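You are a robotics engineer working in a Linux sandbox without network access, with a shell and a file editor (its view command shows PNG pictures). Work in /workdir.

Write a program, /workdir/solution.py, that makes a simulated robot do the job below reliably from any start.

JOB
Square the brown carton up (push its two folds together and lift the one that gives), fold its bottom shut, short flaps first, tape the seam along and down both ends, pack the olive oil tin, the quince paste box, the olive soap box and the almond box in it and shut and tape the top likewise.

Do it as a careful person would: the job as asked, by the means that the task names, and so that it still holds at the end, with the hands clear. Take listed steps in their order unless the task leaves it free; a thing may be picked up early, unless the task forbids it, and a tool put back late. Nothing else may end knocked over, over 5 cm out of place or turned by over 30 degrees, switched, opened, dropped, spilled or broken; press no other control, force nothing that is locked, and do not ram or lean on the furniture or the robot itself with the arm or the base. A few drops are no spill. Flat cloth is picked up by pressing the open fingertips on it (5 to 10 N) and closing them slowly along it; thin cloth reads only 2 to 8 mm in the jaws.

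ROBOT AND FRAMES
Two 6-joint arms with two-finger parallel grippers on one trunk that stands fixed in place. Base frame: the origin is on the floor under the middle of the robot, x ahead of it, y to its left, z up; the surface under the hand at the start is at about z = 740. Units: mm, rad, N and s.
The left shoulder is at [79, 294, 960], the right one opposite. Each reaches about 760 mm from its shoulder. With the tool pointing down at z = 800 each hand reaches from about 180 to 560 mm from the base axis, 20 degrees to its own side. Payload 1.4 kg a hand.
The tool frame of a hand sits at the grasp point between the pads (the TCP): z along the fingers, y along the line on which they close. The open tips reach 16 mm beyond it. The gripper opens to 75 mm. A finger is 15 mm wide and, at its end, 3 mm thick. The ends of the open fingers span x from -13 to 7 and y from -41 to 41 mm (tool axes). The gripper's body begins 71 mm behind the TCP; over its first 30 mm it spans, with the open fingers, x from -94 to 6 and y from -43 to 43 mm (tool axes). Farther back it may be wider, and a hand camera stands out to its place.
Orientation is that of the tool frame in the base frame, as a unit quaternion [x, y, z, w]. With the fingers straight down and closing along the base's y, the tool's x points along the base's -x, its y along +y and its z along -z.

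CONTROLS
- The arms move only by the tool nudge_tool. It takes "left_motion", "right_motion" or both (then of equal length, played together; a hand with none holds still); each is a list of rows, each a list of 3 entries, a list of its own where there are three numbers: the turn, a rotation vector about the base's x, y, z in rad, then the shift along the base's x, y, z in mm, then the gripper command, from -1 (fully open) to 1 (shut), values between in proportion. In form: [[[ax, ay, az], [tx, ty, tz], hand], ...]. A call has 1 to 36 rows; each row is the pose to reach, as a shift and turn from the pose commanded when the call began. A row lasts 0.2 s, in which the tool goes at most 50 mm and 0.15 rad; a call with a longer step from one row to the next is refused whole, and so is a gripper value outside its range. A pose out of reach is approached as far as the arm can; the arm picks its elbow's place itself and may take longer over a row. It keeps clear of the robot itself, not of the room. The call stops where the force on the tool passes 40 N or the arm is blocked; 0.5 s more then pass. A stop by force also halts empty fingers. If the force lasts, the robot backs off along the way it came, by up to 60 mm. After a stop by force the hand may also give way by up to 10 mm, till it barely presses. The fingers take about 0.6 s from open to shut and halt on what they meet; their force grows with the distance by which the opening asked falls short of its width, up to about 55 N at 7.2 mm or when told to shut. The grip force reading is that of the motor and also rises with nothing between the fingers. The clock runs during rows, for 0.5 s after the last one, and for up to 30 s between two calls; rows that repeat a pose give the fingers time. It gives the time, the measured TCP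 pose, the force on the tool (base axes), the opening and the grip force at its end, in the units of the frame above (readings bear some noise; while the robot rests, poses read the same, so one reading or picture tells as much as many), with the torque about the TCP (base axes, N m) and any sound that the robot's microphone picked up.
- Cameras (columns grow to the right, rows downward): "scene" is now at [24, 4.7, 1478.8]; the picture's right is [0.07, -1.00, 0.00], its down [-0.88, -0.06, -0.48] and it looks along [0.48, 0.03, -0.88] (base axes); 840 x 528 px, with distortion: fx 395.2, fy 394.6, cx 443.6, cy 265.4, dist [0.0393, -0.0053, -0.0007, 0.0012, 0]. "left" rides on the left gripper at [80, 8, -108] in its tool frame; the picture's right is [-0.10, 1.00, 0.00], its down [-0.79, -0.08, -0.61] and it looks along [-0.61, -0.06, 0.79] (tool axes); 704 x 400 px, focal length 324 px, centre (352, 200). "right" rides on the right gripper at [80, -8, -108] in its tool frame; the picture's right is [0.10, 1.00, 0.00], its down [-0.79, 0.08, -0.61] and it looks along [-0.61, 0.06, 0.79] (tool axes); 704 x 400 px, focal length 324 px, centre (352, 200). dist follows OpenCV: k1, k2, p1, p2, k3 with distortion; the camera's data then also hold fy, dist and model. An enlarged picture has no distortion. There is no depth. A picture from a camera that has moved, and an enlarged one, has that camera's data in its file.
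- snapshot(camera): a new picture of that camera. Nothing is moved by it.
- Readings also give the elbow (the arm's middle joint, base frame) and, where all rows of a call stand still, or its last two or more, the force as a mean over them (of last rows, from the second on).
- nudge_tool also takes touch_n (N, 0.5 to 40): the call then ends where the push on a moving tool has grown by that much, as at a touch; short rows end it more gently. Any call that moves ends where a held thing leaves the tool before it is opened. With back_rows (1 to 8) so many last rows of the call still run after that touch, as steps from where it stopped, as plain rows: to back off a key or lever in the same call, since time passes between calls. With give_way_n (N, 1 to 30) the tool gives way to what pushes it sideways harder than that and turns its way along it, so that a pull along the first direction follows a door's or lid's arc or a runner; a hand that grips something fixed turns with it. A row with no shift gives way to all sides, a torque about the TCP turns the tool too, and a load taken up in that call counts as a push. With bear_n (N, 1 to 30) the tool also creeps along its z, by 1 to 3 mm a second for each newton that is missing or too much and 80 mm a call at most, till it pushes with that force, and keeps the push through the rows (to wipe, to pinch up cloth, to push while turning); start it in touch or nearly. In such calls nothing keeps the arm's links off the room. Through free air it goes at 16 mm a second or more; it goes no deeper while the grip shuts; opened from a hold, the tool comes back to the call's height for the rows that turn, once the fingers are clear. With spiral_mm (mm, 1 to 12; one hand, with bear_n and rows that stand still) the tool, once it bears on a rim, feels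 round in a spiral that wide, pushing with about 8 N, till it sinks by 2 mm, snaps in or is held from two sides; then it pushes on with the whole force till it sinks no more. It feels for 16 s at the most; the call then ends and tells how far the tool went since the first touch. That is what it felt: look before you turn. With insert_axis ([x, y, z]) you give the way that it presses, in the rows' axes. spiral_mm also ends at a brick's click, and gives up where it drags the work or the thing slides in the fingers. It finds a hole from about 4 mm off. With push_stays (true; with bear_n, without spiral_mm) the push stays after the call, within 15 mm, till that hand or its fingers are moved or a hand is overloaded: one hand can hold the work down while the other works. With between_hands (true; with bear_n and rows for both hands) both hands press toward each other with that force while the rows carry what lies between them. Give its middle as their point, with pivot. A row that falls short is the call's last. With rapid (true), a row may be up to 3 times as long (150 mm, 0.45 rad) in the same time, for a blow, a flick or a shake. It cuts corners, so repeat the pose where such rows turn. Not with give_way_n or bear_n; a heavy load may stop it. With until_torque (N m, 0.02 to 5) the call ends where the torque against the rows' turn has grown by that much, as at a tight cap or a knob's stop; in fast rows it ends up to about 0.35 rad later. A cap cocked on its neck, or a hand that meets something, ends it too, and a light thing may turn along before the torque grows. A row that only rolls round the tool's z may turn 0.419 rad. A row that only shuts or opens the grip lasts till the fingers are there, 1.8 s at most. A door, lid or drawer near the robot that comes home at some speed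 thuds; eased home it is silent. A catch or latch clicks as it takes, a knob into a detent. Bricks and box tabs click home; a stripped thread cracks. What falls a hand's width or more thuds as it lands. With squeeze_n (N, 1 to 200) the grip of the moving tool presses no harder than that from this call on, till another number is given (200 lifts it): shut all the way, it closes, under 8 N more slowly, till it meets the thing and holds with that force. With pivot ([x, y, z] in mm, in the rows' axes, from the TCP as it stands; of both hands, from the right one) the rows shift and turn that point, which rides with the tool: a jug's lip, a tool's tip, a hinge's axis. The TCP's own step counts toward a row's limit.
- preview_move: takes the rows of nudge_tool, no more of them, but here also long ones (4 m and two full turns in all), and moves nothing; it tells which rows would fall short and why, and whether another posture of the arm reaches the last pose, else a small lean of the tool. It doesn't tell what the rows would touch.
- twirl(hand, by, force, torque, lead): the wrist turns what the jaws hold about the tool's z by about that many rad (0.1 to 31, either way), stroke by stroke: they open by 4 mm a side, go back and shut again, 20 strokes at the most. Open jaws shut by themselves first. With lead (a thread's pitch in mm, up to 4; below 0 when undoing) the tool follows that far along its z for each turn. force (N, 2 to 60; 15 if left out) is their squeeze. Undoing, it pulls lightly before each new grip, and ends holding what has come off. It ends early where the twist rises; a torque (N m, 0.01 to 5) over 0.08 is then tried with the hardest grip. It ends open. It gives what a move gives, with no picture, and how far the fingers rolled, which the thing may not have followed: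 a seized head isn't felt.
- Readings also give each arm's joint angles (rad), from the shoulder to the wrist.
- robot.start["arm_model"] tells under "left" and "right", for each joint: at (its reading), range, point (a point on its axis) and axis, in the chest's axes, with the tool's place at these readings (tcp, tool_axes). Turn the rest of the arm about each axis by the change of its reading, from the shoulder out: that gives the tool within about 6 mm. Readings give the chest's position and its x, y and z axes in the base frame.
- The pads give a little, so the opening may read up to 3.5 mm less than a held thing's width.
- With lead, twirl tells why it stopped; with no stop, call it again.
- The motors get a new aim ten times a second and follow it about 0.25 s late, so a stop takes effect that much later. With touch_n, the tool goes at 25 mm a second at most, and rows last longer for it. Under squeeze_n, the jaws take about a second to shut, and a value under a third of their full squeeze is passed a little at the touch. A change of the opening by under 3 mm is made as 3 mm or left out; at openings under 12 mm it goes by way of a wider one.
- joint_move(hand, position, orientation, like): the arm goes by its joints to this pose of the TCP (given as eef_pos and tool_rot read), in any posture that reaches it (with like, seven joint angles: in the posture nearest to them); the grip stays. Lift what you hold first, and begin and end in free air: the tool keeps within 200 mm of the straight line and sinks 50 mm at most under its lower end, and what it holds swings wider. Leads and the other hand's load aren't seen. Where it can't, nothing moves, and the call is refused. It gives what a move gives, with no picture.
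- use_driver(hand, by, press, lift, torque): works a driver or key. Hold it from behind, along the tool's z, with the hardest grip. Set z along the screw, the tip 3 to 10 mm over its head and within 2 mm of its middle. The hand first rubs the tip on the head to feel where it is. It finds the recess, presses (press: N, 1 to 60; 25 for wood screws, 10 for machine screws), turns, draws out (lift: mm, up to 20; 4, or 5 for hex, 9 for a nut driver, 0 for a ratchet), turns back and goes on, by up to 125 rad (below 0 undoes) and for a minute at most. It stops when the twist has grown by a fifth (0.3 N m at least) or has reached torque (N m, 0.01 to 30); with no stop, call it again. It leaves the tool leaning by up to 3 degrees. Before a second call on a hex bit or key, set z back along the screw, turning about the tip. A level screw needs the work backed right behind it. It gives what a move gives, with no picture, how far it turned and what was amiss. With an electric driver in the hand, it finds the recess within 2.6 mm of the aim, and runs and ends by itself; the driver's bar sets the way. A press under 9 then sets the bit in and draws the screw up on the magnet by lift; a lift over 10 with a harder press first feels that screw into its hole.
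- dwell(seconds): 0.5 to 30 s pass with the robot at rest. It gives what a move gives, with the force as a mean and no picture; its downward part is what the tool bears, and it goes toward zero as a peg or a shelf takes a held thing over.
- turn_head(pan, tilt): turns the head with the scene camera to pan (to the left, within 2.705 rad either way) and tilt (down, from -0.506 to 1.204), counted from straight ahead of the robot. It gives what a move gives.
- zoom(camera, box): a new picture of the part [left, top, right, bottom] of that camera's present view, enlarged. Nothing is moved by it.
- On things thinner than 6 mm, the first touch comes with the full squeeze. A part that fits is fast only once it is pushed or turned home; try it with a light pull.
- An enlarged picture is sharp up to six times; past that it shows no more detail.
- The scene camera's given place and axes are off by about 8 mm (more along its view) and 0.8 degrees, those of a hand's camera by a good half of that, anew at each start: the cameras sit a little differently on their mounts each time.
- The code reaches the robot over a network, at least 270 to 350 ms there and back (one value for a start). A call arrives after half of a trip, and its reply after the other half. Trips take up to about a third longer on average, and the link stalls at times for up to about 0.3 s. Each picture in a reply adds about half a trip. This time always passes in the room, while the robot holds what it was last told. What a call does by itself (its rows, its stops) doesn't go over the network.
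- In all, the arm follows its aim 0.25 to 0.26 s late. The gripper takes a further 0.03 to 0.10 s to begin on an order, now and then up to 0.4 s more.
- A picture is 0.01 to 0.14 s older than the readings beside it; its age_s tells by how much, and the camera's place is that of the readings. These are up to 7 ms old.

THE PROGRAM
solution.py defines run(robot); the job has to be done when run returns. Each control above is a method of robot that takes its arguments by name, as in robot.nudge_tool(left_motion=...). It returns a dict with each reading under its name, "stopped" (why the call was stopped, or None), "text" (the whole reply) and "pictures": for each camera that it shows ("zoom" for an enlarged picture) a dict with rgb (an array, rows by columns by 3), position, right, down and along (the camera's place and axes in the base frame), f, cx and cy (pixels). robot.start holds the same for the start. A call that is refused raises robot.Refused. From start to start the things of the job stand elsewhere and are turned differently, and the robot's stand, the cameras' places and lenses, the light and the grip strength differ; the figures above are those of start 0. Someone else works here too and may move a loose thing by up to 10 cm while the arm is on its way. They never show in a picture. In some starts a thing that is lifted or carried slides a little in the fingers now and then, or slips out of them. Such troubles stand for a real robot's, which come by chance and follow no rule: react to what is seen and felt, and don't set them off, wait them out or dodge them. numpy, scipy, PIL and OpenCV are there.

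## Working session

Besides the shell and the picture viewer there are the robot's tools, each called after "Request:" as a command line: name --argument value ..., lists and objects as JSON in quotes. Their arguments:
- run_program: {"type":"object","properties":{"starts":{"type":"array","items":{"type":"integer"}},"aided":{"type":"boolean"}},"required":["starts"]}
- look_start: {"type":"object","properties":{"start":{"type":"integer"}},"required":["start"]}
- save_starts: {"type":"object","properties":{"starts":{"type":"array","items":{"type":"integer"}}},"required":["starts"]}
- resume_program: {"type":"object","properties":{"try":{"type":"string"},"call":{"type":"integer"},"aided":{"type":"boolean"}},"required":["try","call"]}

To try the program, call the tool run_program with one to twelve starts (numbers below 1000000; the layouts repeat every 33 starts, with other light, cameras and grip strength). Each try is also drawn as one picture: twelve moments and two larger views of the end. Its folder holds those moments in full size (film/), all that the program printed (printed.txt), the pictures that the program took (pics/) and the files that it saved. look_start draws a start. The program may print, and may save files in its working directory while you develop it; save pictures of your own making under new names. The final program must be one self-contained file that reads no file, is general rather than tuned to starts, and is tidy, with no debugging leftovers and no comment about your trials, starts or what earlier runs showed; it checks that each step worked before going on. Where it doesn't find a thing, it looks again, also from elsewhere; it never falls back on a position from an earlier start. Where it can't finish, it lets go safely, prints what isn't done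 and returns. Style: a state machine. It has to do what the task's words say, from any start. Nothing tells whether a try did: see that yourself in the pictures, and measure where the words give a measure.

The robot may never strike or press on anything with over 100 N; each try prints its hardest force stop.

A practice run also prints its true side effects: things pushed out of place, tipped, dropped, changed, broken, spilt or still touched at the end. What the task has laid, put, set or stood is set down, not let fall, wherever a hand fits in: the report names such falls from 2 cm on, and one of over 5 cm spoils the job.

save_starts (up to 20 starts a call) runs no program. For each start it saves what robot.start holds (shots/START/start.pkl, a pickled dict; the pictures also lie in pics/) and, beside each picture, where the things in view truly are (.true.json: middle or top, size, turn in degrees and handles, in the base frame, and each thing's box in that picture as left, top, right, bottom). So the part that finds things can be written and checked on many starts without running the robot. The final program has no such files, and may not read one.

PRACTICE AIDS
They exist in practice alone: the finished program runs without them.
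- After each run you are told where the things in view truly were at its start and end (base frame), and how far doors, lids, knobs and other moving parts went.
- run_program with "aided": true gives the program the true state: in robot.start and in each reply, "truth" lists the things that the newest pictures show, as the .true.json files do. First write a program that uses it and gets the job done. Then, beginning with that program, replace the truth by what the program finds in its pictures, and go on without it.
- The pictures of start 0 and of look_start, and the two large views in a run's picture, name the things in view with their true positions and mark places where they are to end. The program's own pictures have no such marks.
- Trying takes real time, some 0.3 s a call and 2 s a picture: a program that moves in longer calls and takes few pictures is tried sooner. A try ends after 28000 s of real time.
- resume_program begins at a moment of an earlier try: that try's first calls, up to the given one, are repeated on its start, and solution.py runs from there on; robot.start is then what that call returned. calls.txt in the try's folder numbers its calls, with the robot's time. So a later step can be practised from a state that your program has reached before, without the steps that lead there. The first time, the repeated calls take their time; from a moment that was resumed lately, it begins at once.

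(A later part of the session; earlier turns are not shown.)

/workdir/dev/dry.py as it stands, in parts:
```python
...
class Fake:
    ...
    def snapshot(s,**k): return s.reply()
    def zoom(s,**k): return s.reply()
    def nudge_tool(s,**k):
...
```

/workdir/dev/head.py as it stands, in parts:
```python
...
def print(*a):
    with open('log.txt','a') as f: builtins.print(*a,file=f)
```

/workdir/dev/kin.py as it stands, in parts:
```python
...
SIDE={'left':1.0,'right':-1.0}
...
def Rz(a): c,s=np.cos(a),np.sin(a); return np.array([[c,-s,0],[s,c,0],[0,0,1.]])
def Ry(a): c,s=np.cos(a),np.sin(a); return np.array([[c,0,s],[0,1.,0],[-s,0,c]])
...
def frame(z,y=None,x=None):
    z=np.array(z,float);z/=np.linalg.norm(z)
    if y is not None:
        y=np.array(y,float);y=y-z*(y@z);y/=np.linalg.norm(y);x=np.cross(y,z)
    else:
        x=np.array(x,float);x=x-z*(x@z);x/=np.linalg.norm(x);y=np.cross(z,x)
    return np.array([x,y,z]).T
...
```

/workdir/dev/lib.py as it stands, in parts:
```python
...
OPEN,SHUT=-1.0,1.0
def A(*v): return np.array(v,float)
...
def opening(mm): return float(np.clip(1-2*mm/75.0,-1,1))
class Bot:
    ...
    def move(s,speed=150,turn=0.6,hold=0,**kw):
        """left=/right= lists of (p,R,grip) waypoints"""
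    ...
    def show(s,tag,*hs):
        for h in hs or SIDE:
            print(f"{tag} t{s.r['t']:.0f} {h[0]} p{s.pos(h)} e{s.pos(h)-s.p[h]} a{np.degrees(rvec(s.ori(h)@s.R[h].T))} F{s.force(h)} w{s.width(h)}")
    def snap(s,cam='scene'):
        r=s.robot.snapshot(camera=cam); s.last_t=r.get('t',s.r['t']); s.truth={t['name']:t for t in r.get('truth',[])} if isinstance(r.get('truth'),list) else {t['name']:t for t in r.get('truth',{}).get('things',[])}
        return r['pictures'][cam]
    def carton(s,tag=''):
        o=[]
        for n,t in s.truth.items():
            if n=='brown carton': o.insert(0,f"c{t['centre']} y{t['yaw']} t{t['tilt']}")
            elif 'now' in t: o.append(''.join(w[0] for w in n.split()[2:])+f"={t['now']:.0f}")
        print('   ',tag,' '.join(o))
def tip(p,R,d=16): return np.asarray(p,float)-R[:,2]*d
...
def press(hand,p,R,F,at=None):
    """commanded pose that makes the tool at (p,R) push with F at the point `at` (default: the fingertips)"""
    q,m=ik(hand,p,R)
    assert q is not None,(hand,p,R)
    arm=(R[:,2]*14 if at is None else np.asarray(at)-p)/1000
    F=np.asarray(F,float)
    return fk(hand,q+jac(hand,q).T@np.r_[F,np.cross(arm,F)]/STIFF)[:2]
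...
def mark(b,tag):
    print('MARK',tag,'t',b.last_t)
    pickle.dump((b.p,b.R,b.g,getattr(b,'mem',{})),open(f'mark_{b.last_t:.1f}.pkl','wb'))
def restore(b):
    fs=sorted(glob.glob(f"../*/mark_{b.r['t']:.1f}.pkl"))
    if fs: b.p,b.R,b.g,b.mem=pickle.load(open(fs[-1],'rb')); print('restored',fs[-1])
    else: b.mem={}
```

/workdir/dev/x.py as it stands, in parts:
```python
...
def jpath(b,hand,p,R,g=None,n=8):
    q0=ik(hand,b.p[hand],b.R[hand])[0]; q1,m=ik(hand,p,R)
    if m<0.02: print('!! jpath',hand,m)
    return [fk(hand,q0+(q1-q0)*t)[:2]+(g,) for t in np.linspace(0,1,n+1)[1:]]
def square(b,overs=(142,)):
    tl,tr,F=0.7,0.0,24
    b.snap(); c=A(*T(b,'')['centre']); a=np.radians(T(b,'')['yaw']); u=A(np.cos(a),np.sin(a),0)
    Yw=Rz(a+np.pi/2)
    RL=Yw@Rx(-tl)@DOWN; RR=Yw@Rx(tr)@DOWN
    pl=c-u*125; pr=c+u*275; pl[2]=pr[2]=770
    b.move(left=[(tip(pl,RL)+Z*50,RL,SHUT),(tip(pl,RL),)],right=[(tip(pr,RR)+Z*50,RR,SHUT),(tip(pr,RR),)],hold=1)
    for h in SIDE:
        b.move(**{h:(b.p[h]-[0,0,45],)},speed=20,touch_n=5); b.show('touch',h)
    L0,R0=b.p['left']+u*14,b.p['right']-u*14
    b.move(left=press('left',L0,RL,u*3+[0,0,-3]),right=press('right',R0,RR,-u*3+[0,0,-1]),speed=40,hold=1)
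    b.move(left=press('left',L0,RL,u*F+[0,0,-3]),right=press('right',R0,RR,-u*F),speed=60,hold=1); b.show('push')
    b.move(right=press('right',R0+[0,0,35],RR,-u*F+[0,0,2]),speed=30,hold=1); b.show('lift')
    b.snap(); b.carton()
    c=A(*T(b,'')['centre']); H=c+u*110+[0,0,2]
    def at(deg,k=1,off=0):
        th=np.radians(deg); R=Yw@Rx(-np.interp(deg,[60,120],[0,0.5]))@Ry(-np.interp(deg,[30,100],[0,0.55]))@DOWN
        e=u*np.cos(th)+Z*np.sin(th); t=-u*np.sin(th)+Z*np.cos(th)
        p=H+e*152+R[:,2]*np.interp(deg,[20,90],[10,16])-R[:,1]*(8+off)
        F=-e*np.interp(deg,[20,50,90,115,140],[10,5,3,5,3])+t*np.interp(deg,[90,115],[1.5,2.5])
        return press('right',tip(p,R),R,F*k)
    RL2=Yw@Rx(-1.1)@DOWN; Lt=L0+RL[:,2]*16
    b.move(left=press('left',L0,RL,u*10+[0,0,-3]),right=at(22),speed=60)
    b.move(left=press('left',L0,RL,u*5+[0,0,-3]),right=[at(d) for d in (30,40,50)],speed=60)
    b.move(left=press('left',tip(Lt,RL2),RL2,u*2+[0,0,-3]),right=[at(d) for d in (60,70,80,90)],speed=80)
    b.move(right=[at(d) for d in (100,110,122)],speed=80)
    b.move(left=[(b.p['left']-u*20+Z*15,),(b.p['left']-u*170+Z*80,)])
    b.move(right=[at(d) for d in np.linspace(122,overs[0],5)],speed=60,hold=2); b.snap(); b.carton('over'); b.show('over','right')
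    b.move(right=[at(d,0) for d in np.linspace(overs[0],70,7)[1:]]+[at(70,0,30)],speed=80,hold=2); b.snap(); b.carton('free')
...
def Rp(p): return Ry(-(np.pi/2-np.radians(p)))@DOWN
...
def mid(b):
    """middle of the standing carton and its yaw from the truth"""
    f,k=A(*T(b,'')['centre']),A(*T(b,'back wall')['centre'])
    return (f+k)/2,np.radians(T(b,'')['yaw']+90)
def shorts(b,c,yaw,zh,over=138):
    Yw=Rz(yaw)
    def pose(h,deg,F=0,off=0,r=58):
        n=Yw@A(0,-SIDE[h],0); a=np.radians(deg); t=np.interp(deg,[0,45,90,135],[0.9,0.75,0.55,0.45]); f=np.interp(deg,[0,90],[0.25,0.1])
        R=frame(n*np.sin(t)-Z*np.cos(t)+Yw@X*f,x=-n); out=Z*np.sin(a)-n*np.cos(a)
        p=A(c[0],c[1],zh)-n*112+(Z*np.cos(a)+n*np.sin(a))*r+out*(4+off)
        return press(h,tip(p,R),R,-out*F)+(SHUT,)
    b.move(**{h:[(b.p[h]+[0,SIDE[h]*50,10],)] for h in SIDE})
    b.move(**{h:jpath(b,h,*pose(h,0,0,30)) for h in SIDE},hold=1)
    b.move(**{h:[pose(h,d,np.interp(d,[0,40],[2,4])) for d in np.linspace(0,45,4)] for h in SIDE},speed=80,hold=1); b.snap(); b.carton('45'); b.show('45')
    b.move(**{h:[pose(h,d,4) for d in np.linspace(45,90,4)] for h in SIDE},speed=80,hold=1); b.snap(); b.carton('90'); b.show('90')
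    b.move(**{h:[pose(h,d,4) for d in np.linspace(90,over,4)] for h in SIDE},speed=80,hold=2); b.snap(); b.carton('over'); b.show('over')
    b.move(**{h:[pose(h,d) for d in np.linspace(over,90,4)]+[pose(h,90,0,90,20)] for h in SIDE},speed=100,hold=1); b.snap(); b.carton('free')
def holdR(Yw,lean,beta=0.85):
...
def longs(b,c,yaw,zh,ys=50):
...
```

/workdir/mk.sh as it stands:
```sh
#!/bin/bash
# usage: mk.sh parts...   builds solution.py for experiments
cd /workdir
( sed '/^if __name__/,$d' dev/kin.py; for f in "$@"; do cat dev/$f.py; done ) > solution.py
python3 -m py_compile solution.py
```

View /workdir/m.png

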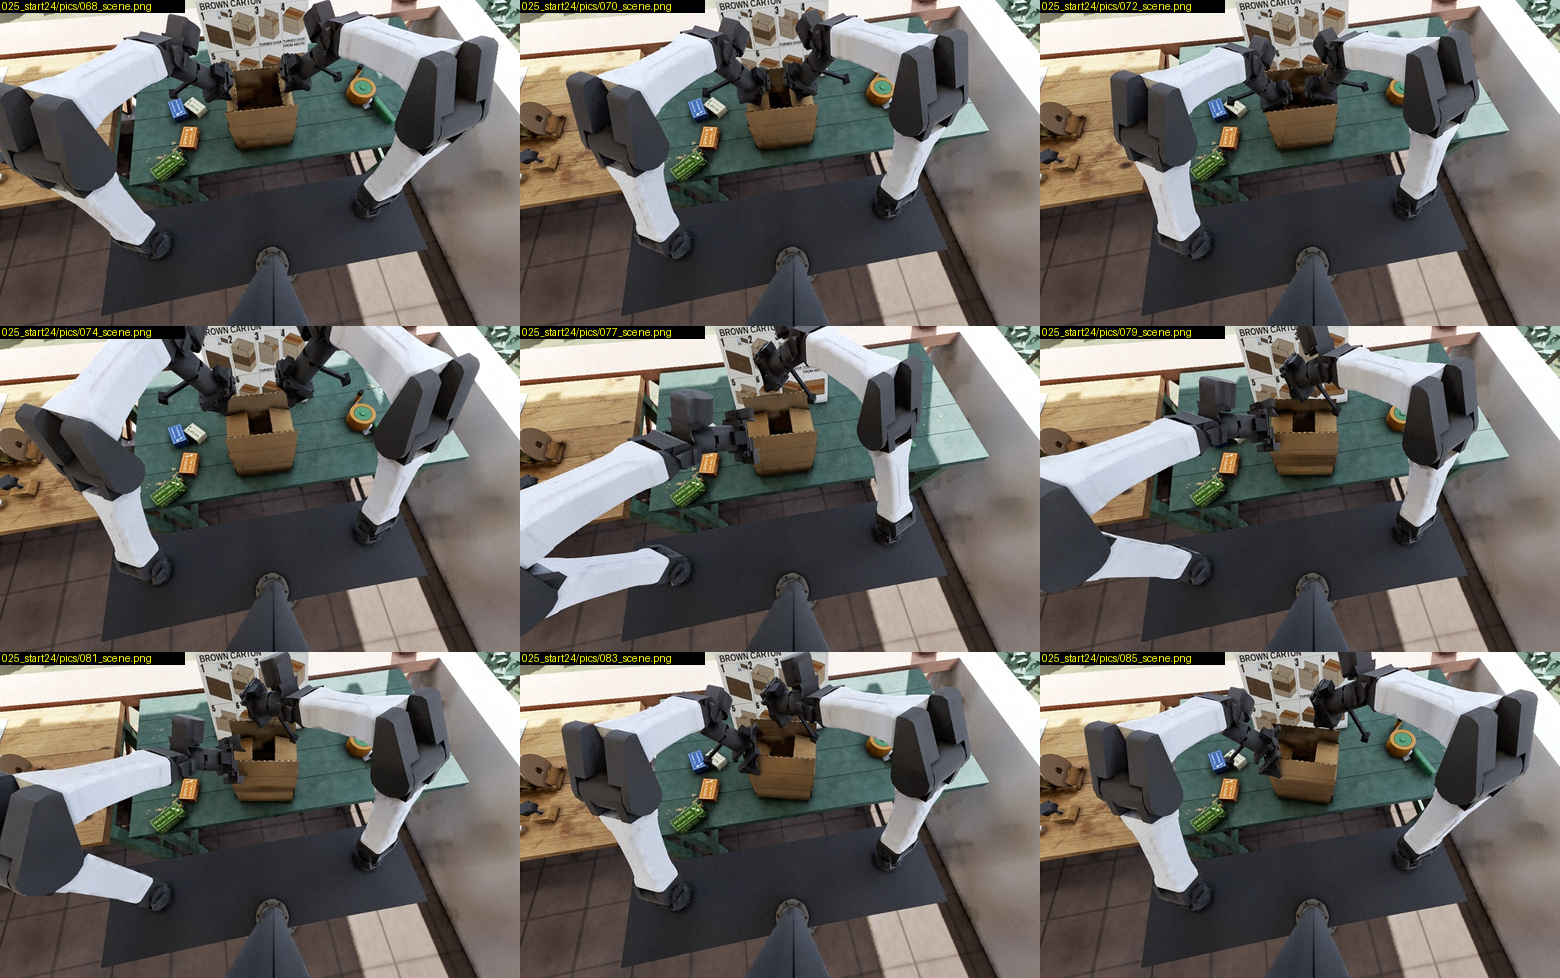

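```bash
cd /workdir; grep -n " 128.4 " runs/025_start24/calls.txt; cat > dev/e2.py <<'EOF'
def run(robot):
    b=Bot(robot); restore(b); b.snap()
    c,yaw=mid(b); print(c,yaw); Yw=Rz(yaw); zh=913
    def pose(h,deg,F=0,off=0,r=55):
        n=Yw@A(0,-SIDE[h],0); a=np.radians(deg); t=np.interp(deg,[0,45,90,120,170],[0.9,0.75,0.7,0.65,-0.05]); f=0.17
        R=frame(n*np.sin(t)-Z*np.cos(t)+Yw@X*f,x=-n); out=Z*np.sin(a)-n*np.cos(a)
        p=A(c[0],c[1],zh)-n*112+(Z*np.cos(a)+n*np.sin(a))*r+out*(4+off)+X*8
        return press(h,tip(p,R),R,-out*F)+(SHUT,)
    def free(tag):
        b.move(**{h:[pose(h,110),pose(h,90),pose(h,90,0,45)] for h in SIDE},speed=100,hold=1); b.snap(); b.carton(tag)
    b.move(**{h:[pose(h,90,0,30),pose(h,90,2),pose(h,120,3)] for h in SIDE},speed=80,hold=1)
    b.move(left=[pose('left',d,3) for d in (135,150,160)],speed=60,hold=1); b.snap(); b.carton('160'); b.show('160')
    b.move(left=[pose('left',d,2) for d in (150,135,120)],speed=60); free('free')
    b.move(**{h:[pose(h,90,2),pose(h,120,3)] for h in SIDE},speed=80,hold=1)
    b.move(left=[pose('left',d,4) for d in (135,150,160,175)],speed=60,hold=1); b.snap(); b.carton('175'); b.show('175')
    b.move(left=[pose('left',d,2) for d in (160,150,135,120)],speed=60); free('free')
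    b.move(**{h:[pose(h,90,2),pose(h,120,3),pose(h,135,3)] for h in SIDE},speed=80,hold=1); b.snap(); b.carton('135'); robot.dwell(seconds=10); free('after dwell')
EOF
./mk.sh head lib x e2; sed -i 's/    def zoom(s/    def dwell(s,**k): return s.reply()\n    def zoom(s/' dev/dry.py; python3 dev/dry.py 025_start24/mark_128.4.pkl
```

```text
55:55 128.4 s nudge_tool
```

Request:
resume_program --try "025_start24" --call 55 --aided true

```text
start 24: the program ran to its end; ended at 167 s after 18 calls; force stops 0; side effects: none; picture: runs/026_start24/film.png
truly, at the start (base frame, mm): brown carton middle [476.0, -173.0, 742.0], turned -91.0 degrees; olive oil tin middle [433.0, 90.0, 759.0], turned -55.0 degrees; brown carton inside top [431.0, -172.0, 818.0], turned -91.0 degrees; quince paste box middle [453.0, 250.0, 756.0], turned -12.0 degrees; olive soap box middle [578.0, 66.0, 755.0], turned 79.0 degrees; almond box middle [581.0, 227.0, 759.0], turned -165.0 degrees; brown carton left bottom flap middle [391.0, -136.0, 748.0], turned to 0.0 degrees (shut 90.0, open 0.0); brown carton front bottom flap middle [387.0, -171.0, 742.0], turned to 0.0 degrees (shut 90.0, open 0.0); brown carton left wall middle [476.0, -137.0, 748.0], turned to 2.0 degrees (shut 90.0, open 0.0); brown carton back bottom flap middle [385.0, -321.0, 751.0], turned to 0.0 degrees (shut 90.0, open 0.0); brown carton back wall middle [474.0, -322.0, 751.0], turned to 178.0 degrees (shut 90.0, open 0.0); brown carton left top flap middle [561.0, -138.0, 748.0], turned to 0.0 degrees (shut 90.0, open 0.0); brown carton front top flap middle [565.0, -174.0, 742.0], turned to 0.0 degrees (shut 90.0, open 0.0); brown carton back top flap middle [563.0, -323.0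, 751.0], turned to 0.0 degrees (shut 90.0, open 0.0); green tape gun middle [520.0, -512.0, 769.0], turned 15.0 degrees
truly, at the end (base frame, mm): brown carton middle [379.0, -22.0, 866.0], turned -97.0 degrees; olive oil tin middle [346.0, 324.0, 759.0], turned -56.0 degrees; brown carton inside top [456.0, -31.0, 911.0], turned -97.0 degrees; quince paste box middle [453.0, 250.0, 756.0], turned -12.0 degrees; olive soap box middle [601.0, 222.0, 755.0], turned 41.0 degrees; almond box middle [595.0, 291.0, 759.0], turned -165.0 degrees; brown carton right bottom flap middle [448.0, -108.0, 911.0], turned to 92.7 degrees (shut 90.0, open 0.0); brown carton left bottom flap middle [463.0, 40.0, 906.0], turned to 100.2 degrees (shut 90.0, open 0.0); brown carton front bottom flap middle [380.0, -22.0, 955.0], turned to 0.1 degrees (shut 90.0, open 0.0); brown carton back bottom flap middle [531.0, -47.0, 955.0], turned to 0.8 degrees (shut 90.0, open 0.0); brown carton right wall middle [442.0, -145.0, 866.0], turned to 87.4 degrees (shut 90.0, open 0.0); brown carton left wall middle [469.0, 77.0, 866.0], turned to 87.4 degrees (shut 90.0, open 0.0); brown carton back wall middle [531.0, -47.0, 866.0], turned to 92.6 degrees (shut 90.0, open 0.0); brown carton left top flap middle [469.0, 77.0, 782.0], turned to 0.0 degrees (shut 90.0, open 0.0); brown carton right top flap middle [441.0, -145.0, 782.0], turned to 0.1 degrees (shut 90.0, open 0.0); brown carton front top flap middle [379.0, -22.0, 778.0], turned to -0.3 degrees (shut 90.0, open 0.0)
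truly, parts that move: brown carton left bottom flap turns from 90 (shut) to 0 (open) degrees: 0 at the start, -0.9 to 172 on the way, 100.2 at the end; brown carton front bottom flap turns from 90 (shut) to 0 (open) degrees: 0 at the start, 0 to 0.1 on the way, 0.1 at the end; brown carton left wall turns from 90 (shut) to 0 (open) degrees: 2 at the start, 2 to 90.1 on the way, 87.4 at the end; brown carton back bottom flap turns from 90 (shut) to 0 (open) degrees: 0 at the start, 0 to 0.8 on the way, 0.8 at the end; brown carton back wall turns from 90 (shut) to 0 (open) degrees: 178 at the start, 89.9 to 178 on the way, 92.6 at the end; brown carton left top flap turns from 90 (shut) to 0 (open) degrees: 0 at the start, 0 to 0 on the way, 0 at the end; brown carton front top flap turns from 90 (shut) to 0 (open) degrees: 0 at the start, -0.3 to 1.5 on the way, -0.3 at the end; brown carton back top flap turns from 90 (shut) to 0 (open) degrees: 0 at the start, 0 to 0.9 on the way, 0.9 at the end
```

```bash
cd /workdir; ./lg 48 | cut -c1-270
```

```text
/workdir/runs/026_start24
restored ../025_start24/mark_128.4.pkl
[448. -45. 866.] -0.03490658503988659
    160 c[372.0, -35.0, 866.0] y-92.0 t90 lbf=167 rbf=121 lw=87 rw=87 ltf=0 bw=93 bbf=1 fbf=0 rtf=0 ftf=1
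160 t134 l p[454.9  48.3 882.9] e[  2.3 -16.8   9.3] a[-4.5 -0.6 -1.3] F[-3.3  0.3  0.4] w0.0
160 t134 r p[ 454.7 -118.6  911.3] e[12.6 10.6 23.7] a[ 3.6 -2.8  0.9] F[0.5 0.8 3. ] w0.0
    free c[372.0, -36.0, 866.0] y-92.0 t90 lbf=92 rbf=86 bbf=1 fbf=0 lw=87 rw=87 bw=93 ltf=0 rtf=0 btf=1
    175 c[379.0, -19.0, 866.0] y-96.0 t90 lbf=172 rbf=122 lw=87 rw=87 ltf=0 bbf=1 bw=93 fbf=0 rtf=0 ftf=0
175 t144 l p[455.4  62.5 880. ] e[  1.9 -20.3   6. ] a[-5.2 -0.  -1.2] F[-3.9  0.5 -0.8] w0.0
175 t144 r p[ 457.3 -114.   913.1] e[15.2 15.2 25.5] a[ 4.3 -3.4  1.3] F[0.  1.  4.1] w0.0
    free c[378.0, -19.0, 866.0] y-96.0 t90 rbf=86 lbf=100 fbf=0 bbf=1 rw=87 lw=87 bw=93 ltf=0 rtf=0 ftf=0
    135 c[380.0, -20.0, 866.0] y-96.0 t90 lbf=144 rbf=138 lw=87 rw=87 ltf=0 bw=93 fbf=0 bbf=1 rtf=0 ftf=-0
    after dwell c[379.0, -22.0, 866.0] y-97.0 t90 rbf=93 lbf=100 fbf=0 bbf=1 rw=87 lw=87 bw=93 ltf=0 rtf=0 ftf=-0
```

```bash
cd /workdir; python3 - <<'EOF'
x=open('dev/x.py').read()
x=x.replace("b.snap(); b.carton('over'); b.show('over')\n    b.move(**{h:[pose(h,d) for d","b.robot.dwell(seconds=5); b.snap(); b.carton('over'); b.show('over')\n    b.move(**{h:[pose(h,d) for d")
x=x.replace("""speed=80,hold=1); b.snap(); b.carton('45'); b.show('45')
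    b.move(**{h:[pose(h,d,4) for d in np.linspace(45,90,4)] for h in SIDE},speed=80,hold=1); b.snap(); b.carton('90'); b.show('90')""","""speed=80)
    b.move(**{h:[pose(h,d,4) for d in np.linspace(45,90,4)] for h in SIDE},speed=80)""")
open('dev/x.py','w').write(x)
EOF
cat > dev/e2.py <<'EOF'
def run(robot):
    b=Bot(robot); restore(b); b.snap()
    c,yaw=mid(b); print(c,yaw)
    shorts(b,c,yaw,913); mark(b,'shorts')
    c,yaw=mid(b)
    longs(b,c,yaw,917); mark(b,'longs')
EOF
./mk.sh head lib x e2
```

```text
(no output)
```

Request:
resume_program --try "023_start24" --call 45 --aided true

```text
start 24: the program ran to its end; ended at 151 s after 21 calls; force stops 0; side effects: produce carton left bottom is still touched; produce carton back bottom is still touched; produce carton front bottom is still touched; picture: runs/027_start24/film.png
truly, at the start (base frame, mm): brown carton middle [476.0, -173.0, 742.0], turned -91.0 degrees; olive oil tin middle [433.0, 90.0, 759.0], turned -55.0 degrees; brown carton inside top [431.0, -172.0, 818.0], turned -91.0 degrees; quince paste box middle [453.0, 250.0, 756.0], turned -12.0 degrees; olive soap box middle [578.0, 66.0, 755.0], turned 79.0 degrees; almond box middle [581.0, 227.0, 759.0], turned -165.0 degrees; brown carton left bottom flap middle [391.0, -136.0, 748.0], turned to 0.0 degrees (shut 90.0, open 0.0); brown carton front bottom flap middle [387.0, -171.0, 742.0], turned to 0.0 degrees (shut 90.0, open 0.0); brown carton left wall middle [476.0, -137.0, 748.0], turned to 2.0 degrees (shut 90.0, open 0.0); brown carton back bottom flap middle [385.0, -321.0, 751.0], turned to 0.0 degrees (shut 90.0, open 0.0); brown carton back wall middle [474.0, -322.0, 751.0], turned to 178.0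 degrees (shut 90.0, open 0.0); brown carton left top flap middle [561.0, -138.0, 748.0], turned to 0.0 degrees (shut 90.0, open 0.0); brown carton front top flap middle [565.0, -174.0, 742.0], turned to 0.0 degrees (shut 90.0, open 0.0); brown carton back top flap middle [563.0, -323.0, 751.0], turned to 0.0 degrees (shut 90.0, open 0.0); green tape gun middle [520.0, -512.0, 769.0], turned 15.0 degrees
truly, at the end (base frame, mm): brown carton middle [370.0, -37.0, 866.0], turned -106.0 degrees; olive oil tin middle [346.0, 324.0, 759.0], turned -56.0 degrees; brown carton inside top [444.0, -58.0, 911.0], turned -106.0 degrees; quince paste box middle [453.0, 250.0, 756.0], turned -12.0 degrees; olive soap box middle [601.0, 222.0, 755.0], turned 41.0 degrees; almond box middle [595.0, 291.0, 759.0], turned -165.0 degrees; brown carton left bottom flap middle [467.0, 23.0, 888.0], turned to 131.0 degrees (shut 90.0, open 0.0); brown carton back bottom flap middle [501.0, -71.0, 951.0], turned to 28.8 degrees (shut 90.0, open 0.0); brown carton left wall middle [475.0, 51.0, 866.0], turned to 91.1 degrees (shut 90.0, open 0.0); brown carton right bottom flap middle [423.0, -128.0, 918.0], turned to 82.1 degrees (shut 90.0, open 0.0); brown carton front bottom flap middle [372.0, -38.0, 955.0], turned to 3.6 degrees (shut 90.0, open 0.0); brown carton back wall middle [519.0, -76.0, 866.0], turned to 88.9 degrees (shut 90.0, open 0.0); brown carton left top flap middle [475.0, 51.0, 782.0], turned to 0.0 degrees (shut 90.0, open 0.0); brown carton right wall middle [414.0, -164.0, 867.0], turned to 91.1 degrees (shut 90.0, open 0.0); brown carton front top flap middle [370.0, -37.0, 778.0], turned to -0.3 degrees (shut 90.0, open 0.0); brown carton back top flap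 middle [518.0, -76.0, 778.0], turned to 0.5 degrees (shut 90.0, open 0.0)
truly, parts that move: brown carton left bottom flap turns from 90 (shut) to 0 (open) degrees: 0 at the start, -0.9 to 147.1 on the way, 131 at the end; brown carton front bottom flap turns from 90 (shut) to 0 (open) degrees: 0 at the start, 0 to 7.9 on the way, 3.6 at the end; brown carton left wall turns from 90 (shut) to 0 (open) degrees: 2 at the start, 2 to 92 on the way, 91.1 at the end; brown carton back bottom flap turns from 90 (shut) to 0 (open) degrees: 0 at the start, 0 to 47.1 on the way, 28.8 at the end; brown carton back wall turns from 90 (shut) to 0 (open) degrees: 178 at the start, 88 to 178 on the way, 88.9 at the end; brown carton left top flap turns from 90 (shut) to 0 (open) degrees: 0 at the start, 0 to 0 on the way, 0 at the end; brown carton front top flap turns from 90 (shut) to 0 (open) degrees: 0 at the start, -6.8 to 1.4 on the way, -0.3 at the end; brown carton back top flap turns from 90 (shut) to 0 (open) degrees: 0 at the start, -0.6 to 6.9 on the way, 0.5 at the end
```

```bash
cd /workdir; ./lg 48 | cut -c1-270; ./pm 6 3 520; tail -3 $(ls -d runs/* | tail -1)/calls.txt
```

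```text
/workdir/runs/027_start24
restored ../023_start24/mark_110.6.pkl
[447.  -45.5 866. ] -0.03490658503988659
    over c[371.0, -42.0, 866.0] y-92.0 t90 lbf=147 rbf=138 lw=90 rw=90 ltf=0 bw=90 rtf=0 fbf=0 bbf=1 ftf=1
over t124 l p[445.4  34.6 891.2] e[  4.9 -20.2  19.6] a[-4.8 -1.5 -1.7] F[-0.1 -2.8  2.9] w0.0
over t124 r p[ 445.4 -121.8  897.3] e[12.3 20.9 23.2] a[ 5.4 -2.8  1.4] F[0.6 3.  2.9] w0.0
    free c[371.0, -42.0, 866.0] y-92.0 t90 lbf=88 rbf=82 fbf=0 bbf=1 lw=90 rw=90 bw=90 ltf=0 rtf=0 ftf=1
MARK shorts t 133.0
    ready c[371.0, -42.0, 866.0] y-92.0 t90 bbf=1 fbf=0 lbf=88 bw=90 rbf=82 lw=90 rw=90 btf=1 ltf=0 ftf=1
    45 c[372.0, -40.0, 866.0] y-105.0 t90 bbf=37 lbf=88 fbf=8 bw=88 rbf=83 lw=92 rw=92 btf=2 ltf=0 ftf=-2
45 t140 l p[419.1  34.8 989.1] e[-19.5 -10.8  12.3] a[-2.6  3.8 -3.4] F[-7.5  3.   4.1] w74.9
45 t140 r p[501.4 -33.5 974.4] e[51.9 -7.1 37.6] a[  2.2 -11.4  -3.4] F[ 8.1 -1.6  3.4] w0.0
    90 c[378.0, -42.0, 866.0] y-105.0 t90 bbf=47 lbf=88 fbf=2 bw=88 lw=92 rbf=85 rw=92 ltf=0 btf=7 ftf=-7
90 t144 l p[421.1  34.3 954.4] e[  3.3 -14.3  44.3] a[-5.5 -2.5 -2.6] F[-5.6  5.5 14.2] w74.9
90 t144 r p[503.5 -32.9 961.6] e[61.7  4.3 68. ] a[  5.3 -15.5  -3. ] F[ 5.7 -2.   7.7] w0.0
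    level c[368.0, -38.0, 866.0] y-106.0 t90 bbf=46 lbf=132 lw=92 bw=88 fbf=4 rbf=85 ltf=0 ftf=1 rw=92 btf=-1
level t147 l p[423.9  37.6 912.1] e[ -1.4 -24.9  39.4] a[-6.8 -2.9 -4.2] F[-6.6  0.1  8.2] w74.9
level t147 r p[498.5 -29.9 958.8] e[56.7  7.3 65.2] a[  5.3 -14.6  -2.4] F[ 3.9 -0.8  7.1] w0.0
    held c[370.0, -37.0, 866.0] y-106.0 t90 lbf=131 bbf=29 lw=91 rbf=82 fbf=4 bw=89 ltf=0 rw=91 ftf=-0 btf=0
held t150 l p[425.3  37.  912.3] e[ -0.  -25.5  39.6] a[-7.2 -3.1 -4.1] F[-5.3 -1.   7.8] w74.9
held t150 r p[ 476.3 -115.6  997.1] e[11.9  5.   5.4] a[ 1.2 -1.8 -0.2] F[ 2.2  0.5 -1. ] w0.0
MARK longs t 150.4
64 147.2 s snapshot
65 150.4 s nudge_tool
66 150.7 s snapshot
```

View /workdir/m.png

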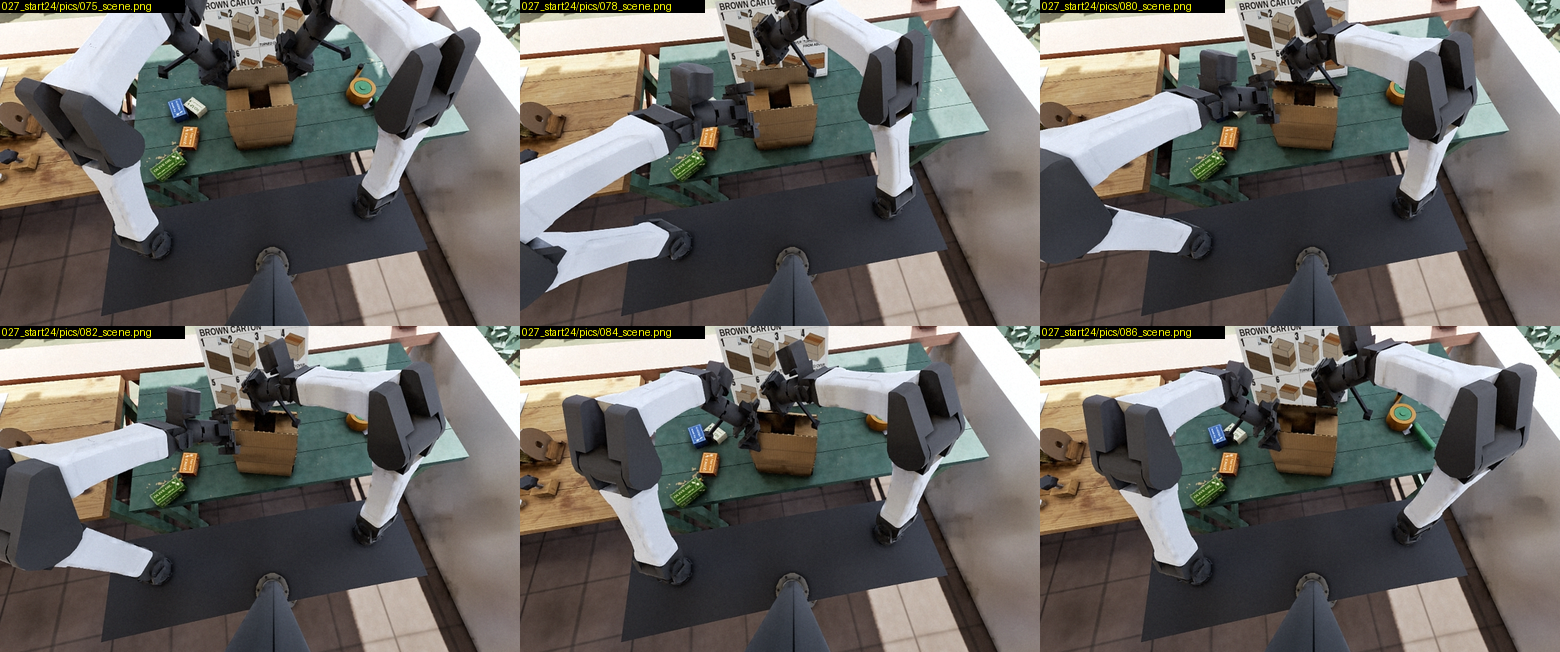

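```bash
cd /workdir; cat > dev/e2.py <<'EOF'
def run(robot):
    b=Bot(robot); restore(b); b.snap()
    c,yaw=mid(b); Yw=Rz(yaw); zh=913
    def pose(h,deg,F=0,off=0,r=58):
        n=Yw@A(0,-SIDE[h],0); a=np.radians(deg); t=np.interp(deg,[0,45,90,135],[0.9,0.75,0.55,0.45]); f=np.interp(deg,[0,90],[0.25,0.1])
        R=frame(n*np.sin(t)-Z*np.cos(t)+Yw@X*f,x=-n); out=Z*np.sin(a)-n*np.cos(a)
        p=A(c[0],c[1],zh)-n*112+(Z*np.cos(a)+n*np.sin(a))*r+out*(4+off)
        return press(h,tip(p,R),R,-out*F)+(SHUT,)
    b.move(**{h:[(b.p[h]+[0,SIDE[h]*50,10],)] for h in SIDE})
    b.move(**{h:jpath(b,h,*pose(h,0,0,30)) for h in SIDE},hold=1)
    b.move(**{h:[pose(h,d,np.interp(d,[0,40],[2,4])) for d in np.linspace(0,90,7)] for h in SIDE},speed=80)
    for wait in (0,0,0,4,10,30,30):
        b.move(**{h:[pose(h,d,4) for d in np.linspace(90,122,3)] for h in SIDE},speed=80)
        if wait: robot.dwell(seconds=wait)
        b.snap(); b.carton('held %d'%wait)
        b.move(**{h:[pose(h,d) for d in (110,90,65,45)] for h in SIDE},speed=100); b.snap(); b.carton('free')
    robot.dwell(seconds=20); b.snap(); b.carton('later')
EOF
./mk.sh head lib x e2
```

```text
(no output)
```

Request:
resume_program --try "023_start24" --call 45 --aided true

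```text
start 24: the program ran to its end; ended at 257 s after 38 calls; force stops 0; side effects: none; picture: runs/028_start24/film.png
truly, at the start (base frame, mm): brown carton middle [476.0, -173.0, 742.0], turned -91.0 degrees; olive oil tin middle [433.0, 90.0, 759.0], turned -55.0 degrees; brown carton inside top [431.0, -172.0, 818.0], turned -91.0 degrees; quince paste box middle [453.0, 250.0, 756.0], turned -12.0 degrees; olive soap box middle [578.0, 66.0, 755.0], turned 79.0 degrees; almond box middle [581.0, 227.0, 759.0], turned -165.0 degrees; brown carton left bottom flap middle [391.0, -136.0, 748.0], turned to 0.0 degrees (shut 90.0, open 0.0); brown carton front bottom flap middle [387.0, -171.0, 742.0], turned to 0.0 degrees (shut 90.0, open 0.0); brown carton left wall middle [476.0, -137.0, 748.0], turned to 2.0 degrees (shut 90.0, open 0.0); brown carton back bottom flap middle [385.0, -321.0, 751.0], turned to 0.0 degrees (shut 90.0, open 0.0); brown carton back wall middle [474.0, -322.0, 751.0], turned to 178.0 degrees (shut 90.0, open 0.0); brown carton left top flap middle [561.0, -138.0, 748.0], turned to 0.0 degrees (shut 90.0, open 0.0); brown carton front top flap middle [565.0, -174.0, 742.0], turned to 0.0 degrees (shut 90.0, open 0.0); brown carton back top flap middle [563.0, -323.0, 751.0], turned to 0.0 degrees (shut 90.0, open 0.0); green tape gun middle [520.0, -512.0, 769.0], turned 15.0 degrees
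truly, at the end (base frame, mm): brown carton middle [372.0, -39.0, 866.0], turned -92.0 degrees; olive oil tin middle [346.0, 324.0, 759.0], turned -56.0 degrees; brown carton inside top [449.0, -41.0, 911.0], turned -92.0 degrees; quince paste box middle [453.0, 250.0, 756.0], turned -12.0 degrees; olive soap box middle [601.0, 222.0, 755.0], turned 41.0 degrees; almond box middle [595.0, 291.0, 759.0], turned -165.0 degrees; brown carton left bottom flap middle [450.0, 30.0, 919.0], turned to 81.2 degrees (shut 90.0, open 0.0); brown carton right bottom flap middle [448.0, -119.0, 923.0], turned to 75.0 degrees (shut 90.0, open 0.0); brown carton left wall middle [452.0, 68.0, 866.0], turned to 88.2 degrees (shut 90.0, open 0.0); brown carton right wall middle [446.0, -156.0, 866.0], turned to 88.2 degrees (shut 90.0, open 0.0); brown carton front bottom flap middle [372.0, -39.0, 955.0], turned to 0.1 degrees (shut 90.0, open 0.0); brown carton back bottom flap middle [525.0, -48.0, 955.0], turned to 0.8 degrees (shut 90.0, open 0.0); brown carton back wall middle [526.0, -48.0, 866.0], turned to 91.8 degrees (shut 90.0, open 0.0); brown carton left top flap middle [452.0, 68.0, 782.0], turned to 0.0 degrees (shut 90.0, open 0.0); brown carton right top flap middle [446.0, -155.0, 782.0], turned to 0.1 degrees (shut 90.0, open 0.0); brown carton front top flap middle [373.0, -39.0, 778.0], turned to 0.8 degrees (shut 90.0, open 0.0)
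truly, parts that move: brown carton left bottom flap turns from 90 (shut) to 0 (open) degrees: 0 at the start, -0.9 to 134.2 on the way, 81.2 at the end; brown carton front bottom flap turns from 90 (shut) to 0 (open) degrees: 0 at the start, 0 to 0.1 on the way, 0.1 at the end; brown carton left wall turns from 90 (shut) to 0 (open) degrees: 2 at the start, 2 to 90.1 on the way, 88.2 at the end; brown carton back bottom flap turns from 90 (shut) to 0 (open) degrees: 0 at the start, 0 to 0.8 on the way, 0.8 at the end; brown carton back wall turns from 90 (shut) to 0 (open) degrees: 178 at the start, 89.9 to 178 on the way, 91.8 at the end; brown carton left top flap turns from 90 (shut) to 0 (open) degrees: 0 at the start, 0 to 0 on the way, 0 at the end; brown carton front top flap turns from 90 (shut) to 0 (open) degrees: 0 at the start, 0 to 1.4 on the way, 0.8 at the end; brown carton back top flap turns from 90 (shut) to 0 (open) degrees: 0 at the start, 0 to 0 on the way, 0 at the end
```

```bash
cd /workdir; ./lg 48 | cut -c1-110
```

```text
/workdir/runs/028_start24
restored ../023_start24/mark_110.6.pkl
    held 0 c[371.0, -42.0, 866.0] y-92.0 t90 lbf=127 rbf=117 lw=90 rw=90 fbf=0 bbf=1 bw=90 ltf=0 rtf=0 ftf=1
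    free c[372.0, -41.0, 866.0] y-92.0 t90 lbf=67 rbf=62 lw=90 rw=90 fbf=0 bbf=1 bw=90 ltf=0 rtf=0 ftf=1
    held 0 c[371.0, -41.0, 866.0] y-92.0 t90 lbf=132 rbf=120 lw=90 rw=90 bw=90 fbf=0 bbf=1 ltf=0 rtf=0 ftf=1
    free c[372.0, -41.0, 866.0] y-92.0 t90 lbf=72 rbf=66 lw=89 rw=89 fbf=0 bbf=1 bw=91 ltf=0 rtf=0 ftf=1
    held 0 c[371.0, -41.0, 866.0] y-92.0 t90 lbf=130 rbf=122 lw=89 rw=89 bw=91 fbf=0 bbf=1 ltf=0 rtf=0 ftf=1
    free c[372.0, -40.0, 866.0] y-92.0 t90 lbf=74 rbf=69 lw=89 rw=89 fbf=0 bbf=1 bw=91 ltf=0 rtf=0 ftf=1
    held 4 c[372.0, -40.0, 866.0] y-92.0 t90 lbf=130 rbf=122 lw=89 rw=89 fbf=0 bw=91 bbf=1 ltf=0 rtf=0 ftf=1
    free c[372.0, -40.0, 866.0] y-92.0 t90 lbf=78 rbf=73 lw=89 rw=89 fbf=0 bbf=1 bw=91 ltf=0 rtf=0 ftf=1
    held 10 c[372.0, -40.0, 866.0] y-92.0 t90 lbf=132 rbf=124 lw=89 rw=89 bw=91 fbf=0 bbf=1 ltf=0 rtf=0 ftf=1
    free c[372.0, -40.0, 866.0] y-92.0 t90 lbf=79 rbf=75 lw=89 rw=89 fbf=0 bbf=1 bw=91 ltf=0 rtf=0 ftf=1
    held 30 c[372.0, -40.0, 866.0] y-92.0 t90 lbf=133 rbf=124 lw=88 rw=88 fbf=0 bw=92 bbf=1 ltf=0 rtf=0 ftf=1
    free c[372.0, -39.0, 866.0] y-92.0 t90 lbf=80 rbf=75 lw=88 rw=88 fbf=0 bbf=1 bw=92 ltf=0 rtf=0 ftf=1
    held 30 c[372.0, -39.0, 866.0] y-92.0 t90 lbf=134 rbf=125 lw=88 rw=88 fbf=0 bw=92 bbf=1 ltf=0 rtf=0 ftf=1
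    free c[372.0, -39.0, 866.0] y-92.0 t90 lbf=81 rbf=75 lw=88 rw=88 fbf=0 bbf=1 bw=92 ltf=0 rtf=0 ftf=1
    later c[372.0, -39.0, 866.0] y-92.0 t90 lbf=81 rbf=75 lw=88 rw=88 fbf=0 bbf=1 bw=92 ltf=0 rtf=0 ftf=1
```

```bash
cd /workdir; python3 - <<'EOF'
x=open('dev/x.py').read()
i=x.index('def shorts')
x=x[:i]+'''def sideR(h,beta,lean=0.0):
    """tool pointing inward and down, camera outward, fingers closing along x"""
    return Ry(-lean)@frame(A(0,-SIDE[h]*np.sin(beta),-np.cos(beta)),x=Y*SIDE[h])
def shut(b,c,yaw,zh,ys=45):
    """zh: height of the long flaps' hinges"""
    Yw=Rz(yaw); O=A(c[0],c[1],zh)
    def put(h,p,R,F=(0,0,0),w=0,which=0):
        """the near (-1) or far (1) fingertip, or their middle, at p (carton axes)"""
        R=Yw@R; p=O+Yw@np.asarray(p,float); s=np.sign(R[:,1]@Yw@X)
        t=p-R[:,1]*s*which*(w/2+1.5)
        return press(h,tip(t,R),R,Yw@np.asarray(F,float),p)+(opening(w),)
    def arc(hinge,n,deg,r,off=0):
        a=np.radians(deg); out=Z*np.sin(a)-n*np.cos(a)
        return hinge+(Z*np.cos(a)+n*np.sin(a))*r+out*(4+off),out
    def short(h,deg,F=0,off=0):
        n=-Y*SIDE[h]
        p,out=arc(-n*112-Z*3.5+X*(17 if h=='left' else -18),n,deg,np.interp(deg,[45,95],[58,46 if h=='left' else 55]),off)
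        if h=='left': return put(h,p,sideR(h,0.92,0.25),-out*F,75,-1)
        return put(h,p,sideR(h,np.interp(deg,[0,90],[0.9,0.7]),0.15),-out*F)
    b.move(**{h:[(b.p[h]+[0,SIDE[h]*60,10],)] for h in SIDE})
    b.move(**{h:jpath(b,h,*short(h,0,0,45)) for h in SIDE},hold=1); b.snap(); b.carton('ready')
    b.move(**{h:[short(h,d,np.interp(d,[0,40],[2,4])) for d in np.linspace(0,98,8)] for h in SIDE},speed=80,hold=5); b.snap(); b.carton('shorts'); b.show('shorts')
    N=A(17,66,-6)
    b.move(left=[put('left',N,sideR('left',0.92,l),-Z*F,w,-1) for l,w,F in zip(np.interp(range(12),[0,5],[0.25,0.6]),np.interp(range(12),[0,3,11],[75,72,20]),np.linspace(3,8,12))],speed=60,hold=2); b.snap(); b.carton('pinch'); b.show('pinch')
    RR=Rz(0.9)@Rp(50); Q=A(28,ys-40,4)
    b.move(right=[put('right',A(-15,-60,35),sideR('right',0.7,0.15)),put('right',Q+[0,-15,35],RR),put('right',Q,RR,-Z*9)],speed=100,hold=1); b.snap(); b.carton('hop'); b.show('hop')
    b.move(left=[put('left',A(-12,68,-5),sideR('left',0.92,0.35),(0,0,0),50,-1),put('left',A(-20,80,40),sideR('left',0.92,0.3),(0,0,0),75,-1),put('left',A(-50,150,95),sideR('left',0.85,0.6),(0,0,0),75,-1)],speed=120); b.snap(); b.carton('out')
    def near(deg,F=0,off=0,lean=0.6,dy=0):
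        p,out=arc(A(-77,ys+dy,0),X,deg,np.interp(deg,[30,90],[56,41]),off)
        return put('left',p,sideR('left',0.85,lean),-out*F,75,-1)
    b.move(left=[put('left',A(-105,130,95),sideR('left',0.85,0.6),(0,0,0),75,-1),near(0,0,25)],speed=120)
    b.move(left=[near(d,np.interp(d,[0,40],[2,4])) for d in np.linspace(0,45,4)],speed=80,hold=1); b.snap(); b.carton('45'); b.show('45')
    b.move(left=[near(d,5) for d in np.linspace(45,90,4)],speed=80,hold=1); b.snap(); b.carton('90'); b.show('90')
    hold=put('left',A(0,ys,4),sideR('left',0.85),-Z*12,75)
    b.move(left=[near(90,6,0,l) for l in (0.4,0.2,0.05)]+[hold],speed=80,hold=1); b.snap(); b.carton('level'); b.show('level')
    b.move(right=[put('right',Q+Z*15,RR),put('right',Q+[0,-120,70],RR)],speed=100,hold=1); b.snap(); b.carton('held'); b.show('held')
'''
open('dev/x.py','w').write(x)
EOF
cat > dev/e2.py <<'EOF'
def run(robot):
    b=Bot(robot); restore(b); b.snap()
    c,yaw=mid(b); print(c,yaw)
    shut(b,c,yaw,916.5); mark(b,'shut')
EOF
./mk.sh head lib x e2; python3 dev/dry.py 023_start24/mark_110.6.pkl
```

```text
(no output)
```

Request:
resume_program --try "023_start24" --call 45 --aided true

```text
start 24: the program ran to its end; ended at 150 s after 21 calls; force stops 0; side effects: produce carton left bottom is still touched; produce carton front bottom is still touched; picture: runs/029_start24/film.png
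truly, at the start (base frame, mm): brown carton middle [476.0, -173.0, 742.0], turned -91.0 degrees; olive oil tin middle [433.0, 90.0, 759.0], turned -55.0 degrees; brown carton inside top [431.0, -172.0, 818.0], turned -91.0 degrees; quince paste box middle [453.0, 250.0, 756.0], turned -12.0 degrees; olive soap box middle [578.0, 66.0, 755.0], turned 79.0 degrees; almond box middle [581.0, 227.0, 759.0], turned -165.0 degrees; brown carton left bottom flap middle [391.0, -136.0, 748.0], turned to 0.0 degrees (shut 90.0, open 0.0); brown carton front bottom flap middle [387.0, -171.0, 742.0], turned to 0.0 degrees (shut 90.0, open 0.0); brown carton left wall middle [476.0, -137.0, 748.0], turned to 2.0 degrees (shut 90.0, open 0.0); brown carton back bottom flap middle [385.0, -321.0, 751.0], turned to 0.0 degrees (shut 90.0, open 0.0); brown carton back wall middle [474.0, -322.0, 751.0], turned to 178.0 degrees (shut 90.0, open 0.0); brown carton left top flap middle [561.0, -138.0, 748.0], turned to 0.0 degrees (shut 90.0, open 0.0); brown carton front top flap middle [565.0, -174.0, 742.0], turned to 0.0 degrees (shut 90.0, open 0.0); brown carton back top flap middle [563.0, -323.0, 751.0], turned to 0.0 degrees (shut 90.0, open 0.0); green tape gun middle [520.0, -512.0, 769.0], turned 15.0 degrees
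truly, at the end (base frame, mm): brown carton middle [510.0, -36.0, 898.0], turned 17.0 degrees; olive oil tin middle [346.0, 324.0, 759.0], turned -56.0 degrees; brown carton inside top [485.0, 48.0, 913.0], turned 17.0 degrees; quince paste box middle [453.0, 250.0, 756.0], turned -12.0 degrees; olive soap box middle [601.0, 222.0, 755.0], turned 41.0 degrees; almond box middle [595.0, 291.0, 759.0], turned -165.0 degrees; brown carton left bottom flap middle [425.0, 30.0, 956.0], turned to 4.4 degrees (shut 90.0, open 0.0); brown carton left wall middle [430.0, 2.0, 876.0], turned to 52.6 degrees (shut 90.0, open 0.0); brown carton front bottom flap middle [501.0, -6.0, 981.0], turned to -0.6 degrees (shut 90.0, open 0.0); brown carton left top flap middle [439.0, -28.0, 797.0], turned to 0.0 degrees (shut 90.0, open 0.0); brown carton back bottom flap middle [556.0, 130.0, 938.0], turned to 1.0 degrees (shut 90.0, open 0.0); brown carton front top flap middle [519.0, -66.0, 815.0], turned to 0.3 degrees (shut 90.0, open 0.0); brown carton back top flap middle [575.0, 65.0, 774.0], turned to 8.0 degrees (shut 90.0, open 0.0); brown carton right bottom flap middle [636.0, 92.0, 956.0], turned to 0.3 degrees (shut 90.0, open 0.0); brown carton right wall middle [645.0, 63.0, 877.0], turned to 52.6 degrees (shut 90.0, open 0.0); brown carton right top flap middle [655.0, 33.0, 798.0], turned to -2.5 degrees (shut 90.0, open 0.0)
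truly, parts that move: brown carton left bottom flap turns from 90 (shut) to 0 (open) degrees: 0 at the start, -1.7 to 4.4 on the way, 4.4 at the end; brown carton front bottom flap turns from 90 (shut) to 0 (open) degrees: 0 at the start, -1.4 to 1.3 on the way, -0.6 at the end; brown carton left wall turns from 90 (shut) to 0 (open) degrees: 2 at the start, 2 to 135 on the way, 52.6 at the end; brown carton back bottom flap turns from 90 (shut) to 0 (open) degrees: 0 at the start, -1.4 to 1 on the way, 1 at the end; brown carton back wall turns from 90 (shut) to 0 (open) degrees: 178 at the start, 45 to 178 on the way, 127.4 at the end; brown carton left top flap turns from 90 (shut) to 0 (open) degrees: 0 at the start, 0 to 0 on the way, 0 at the end; brown carton front top flap turns from 90 (shut) to 0 (open) degrees: 0 at the start, 0 to 2 on the way, 0.3 at the end; brown carton back top flap turns from 90 (shut) to 0 (open) degrees: 0 at the start, 0 to 8 on the way, 8 at the end
```

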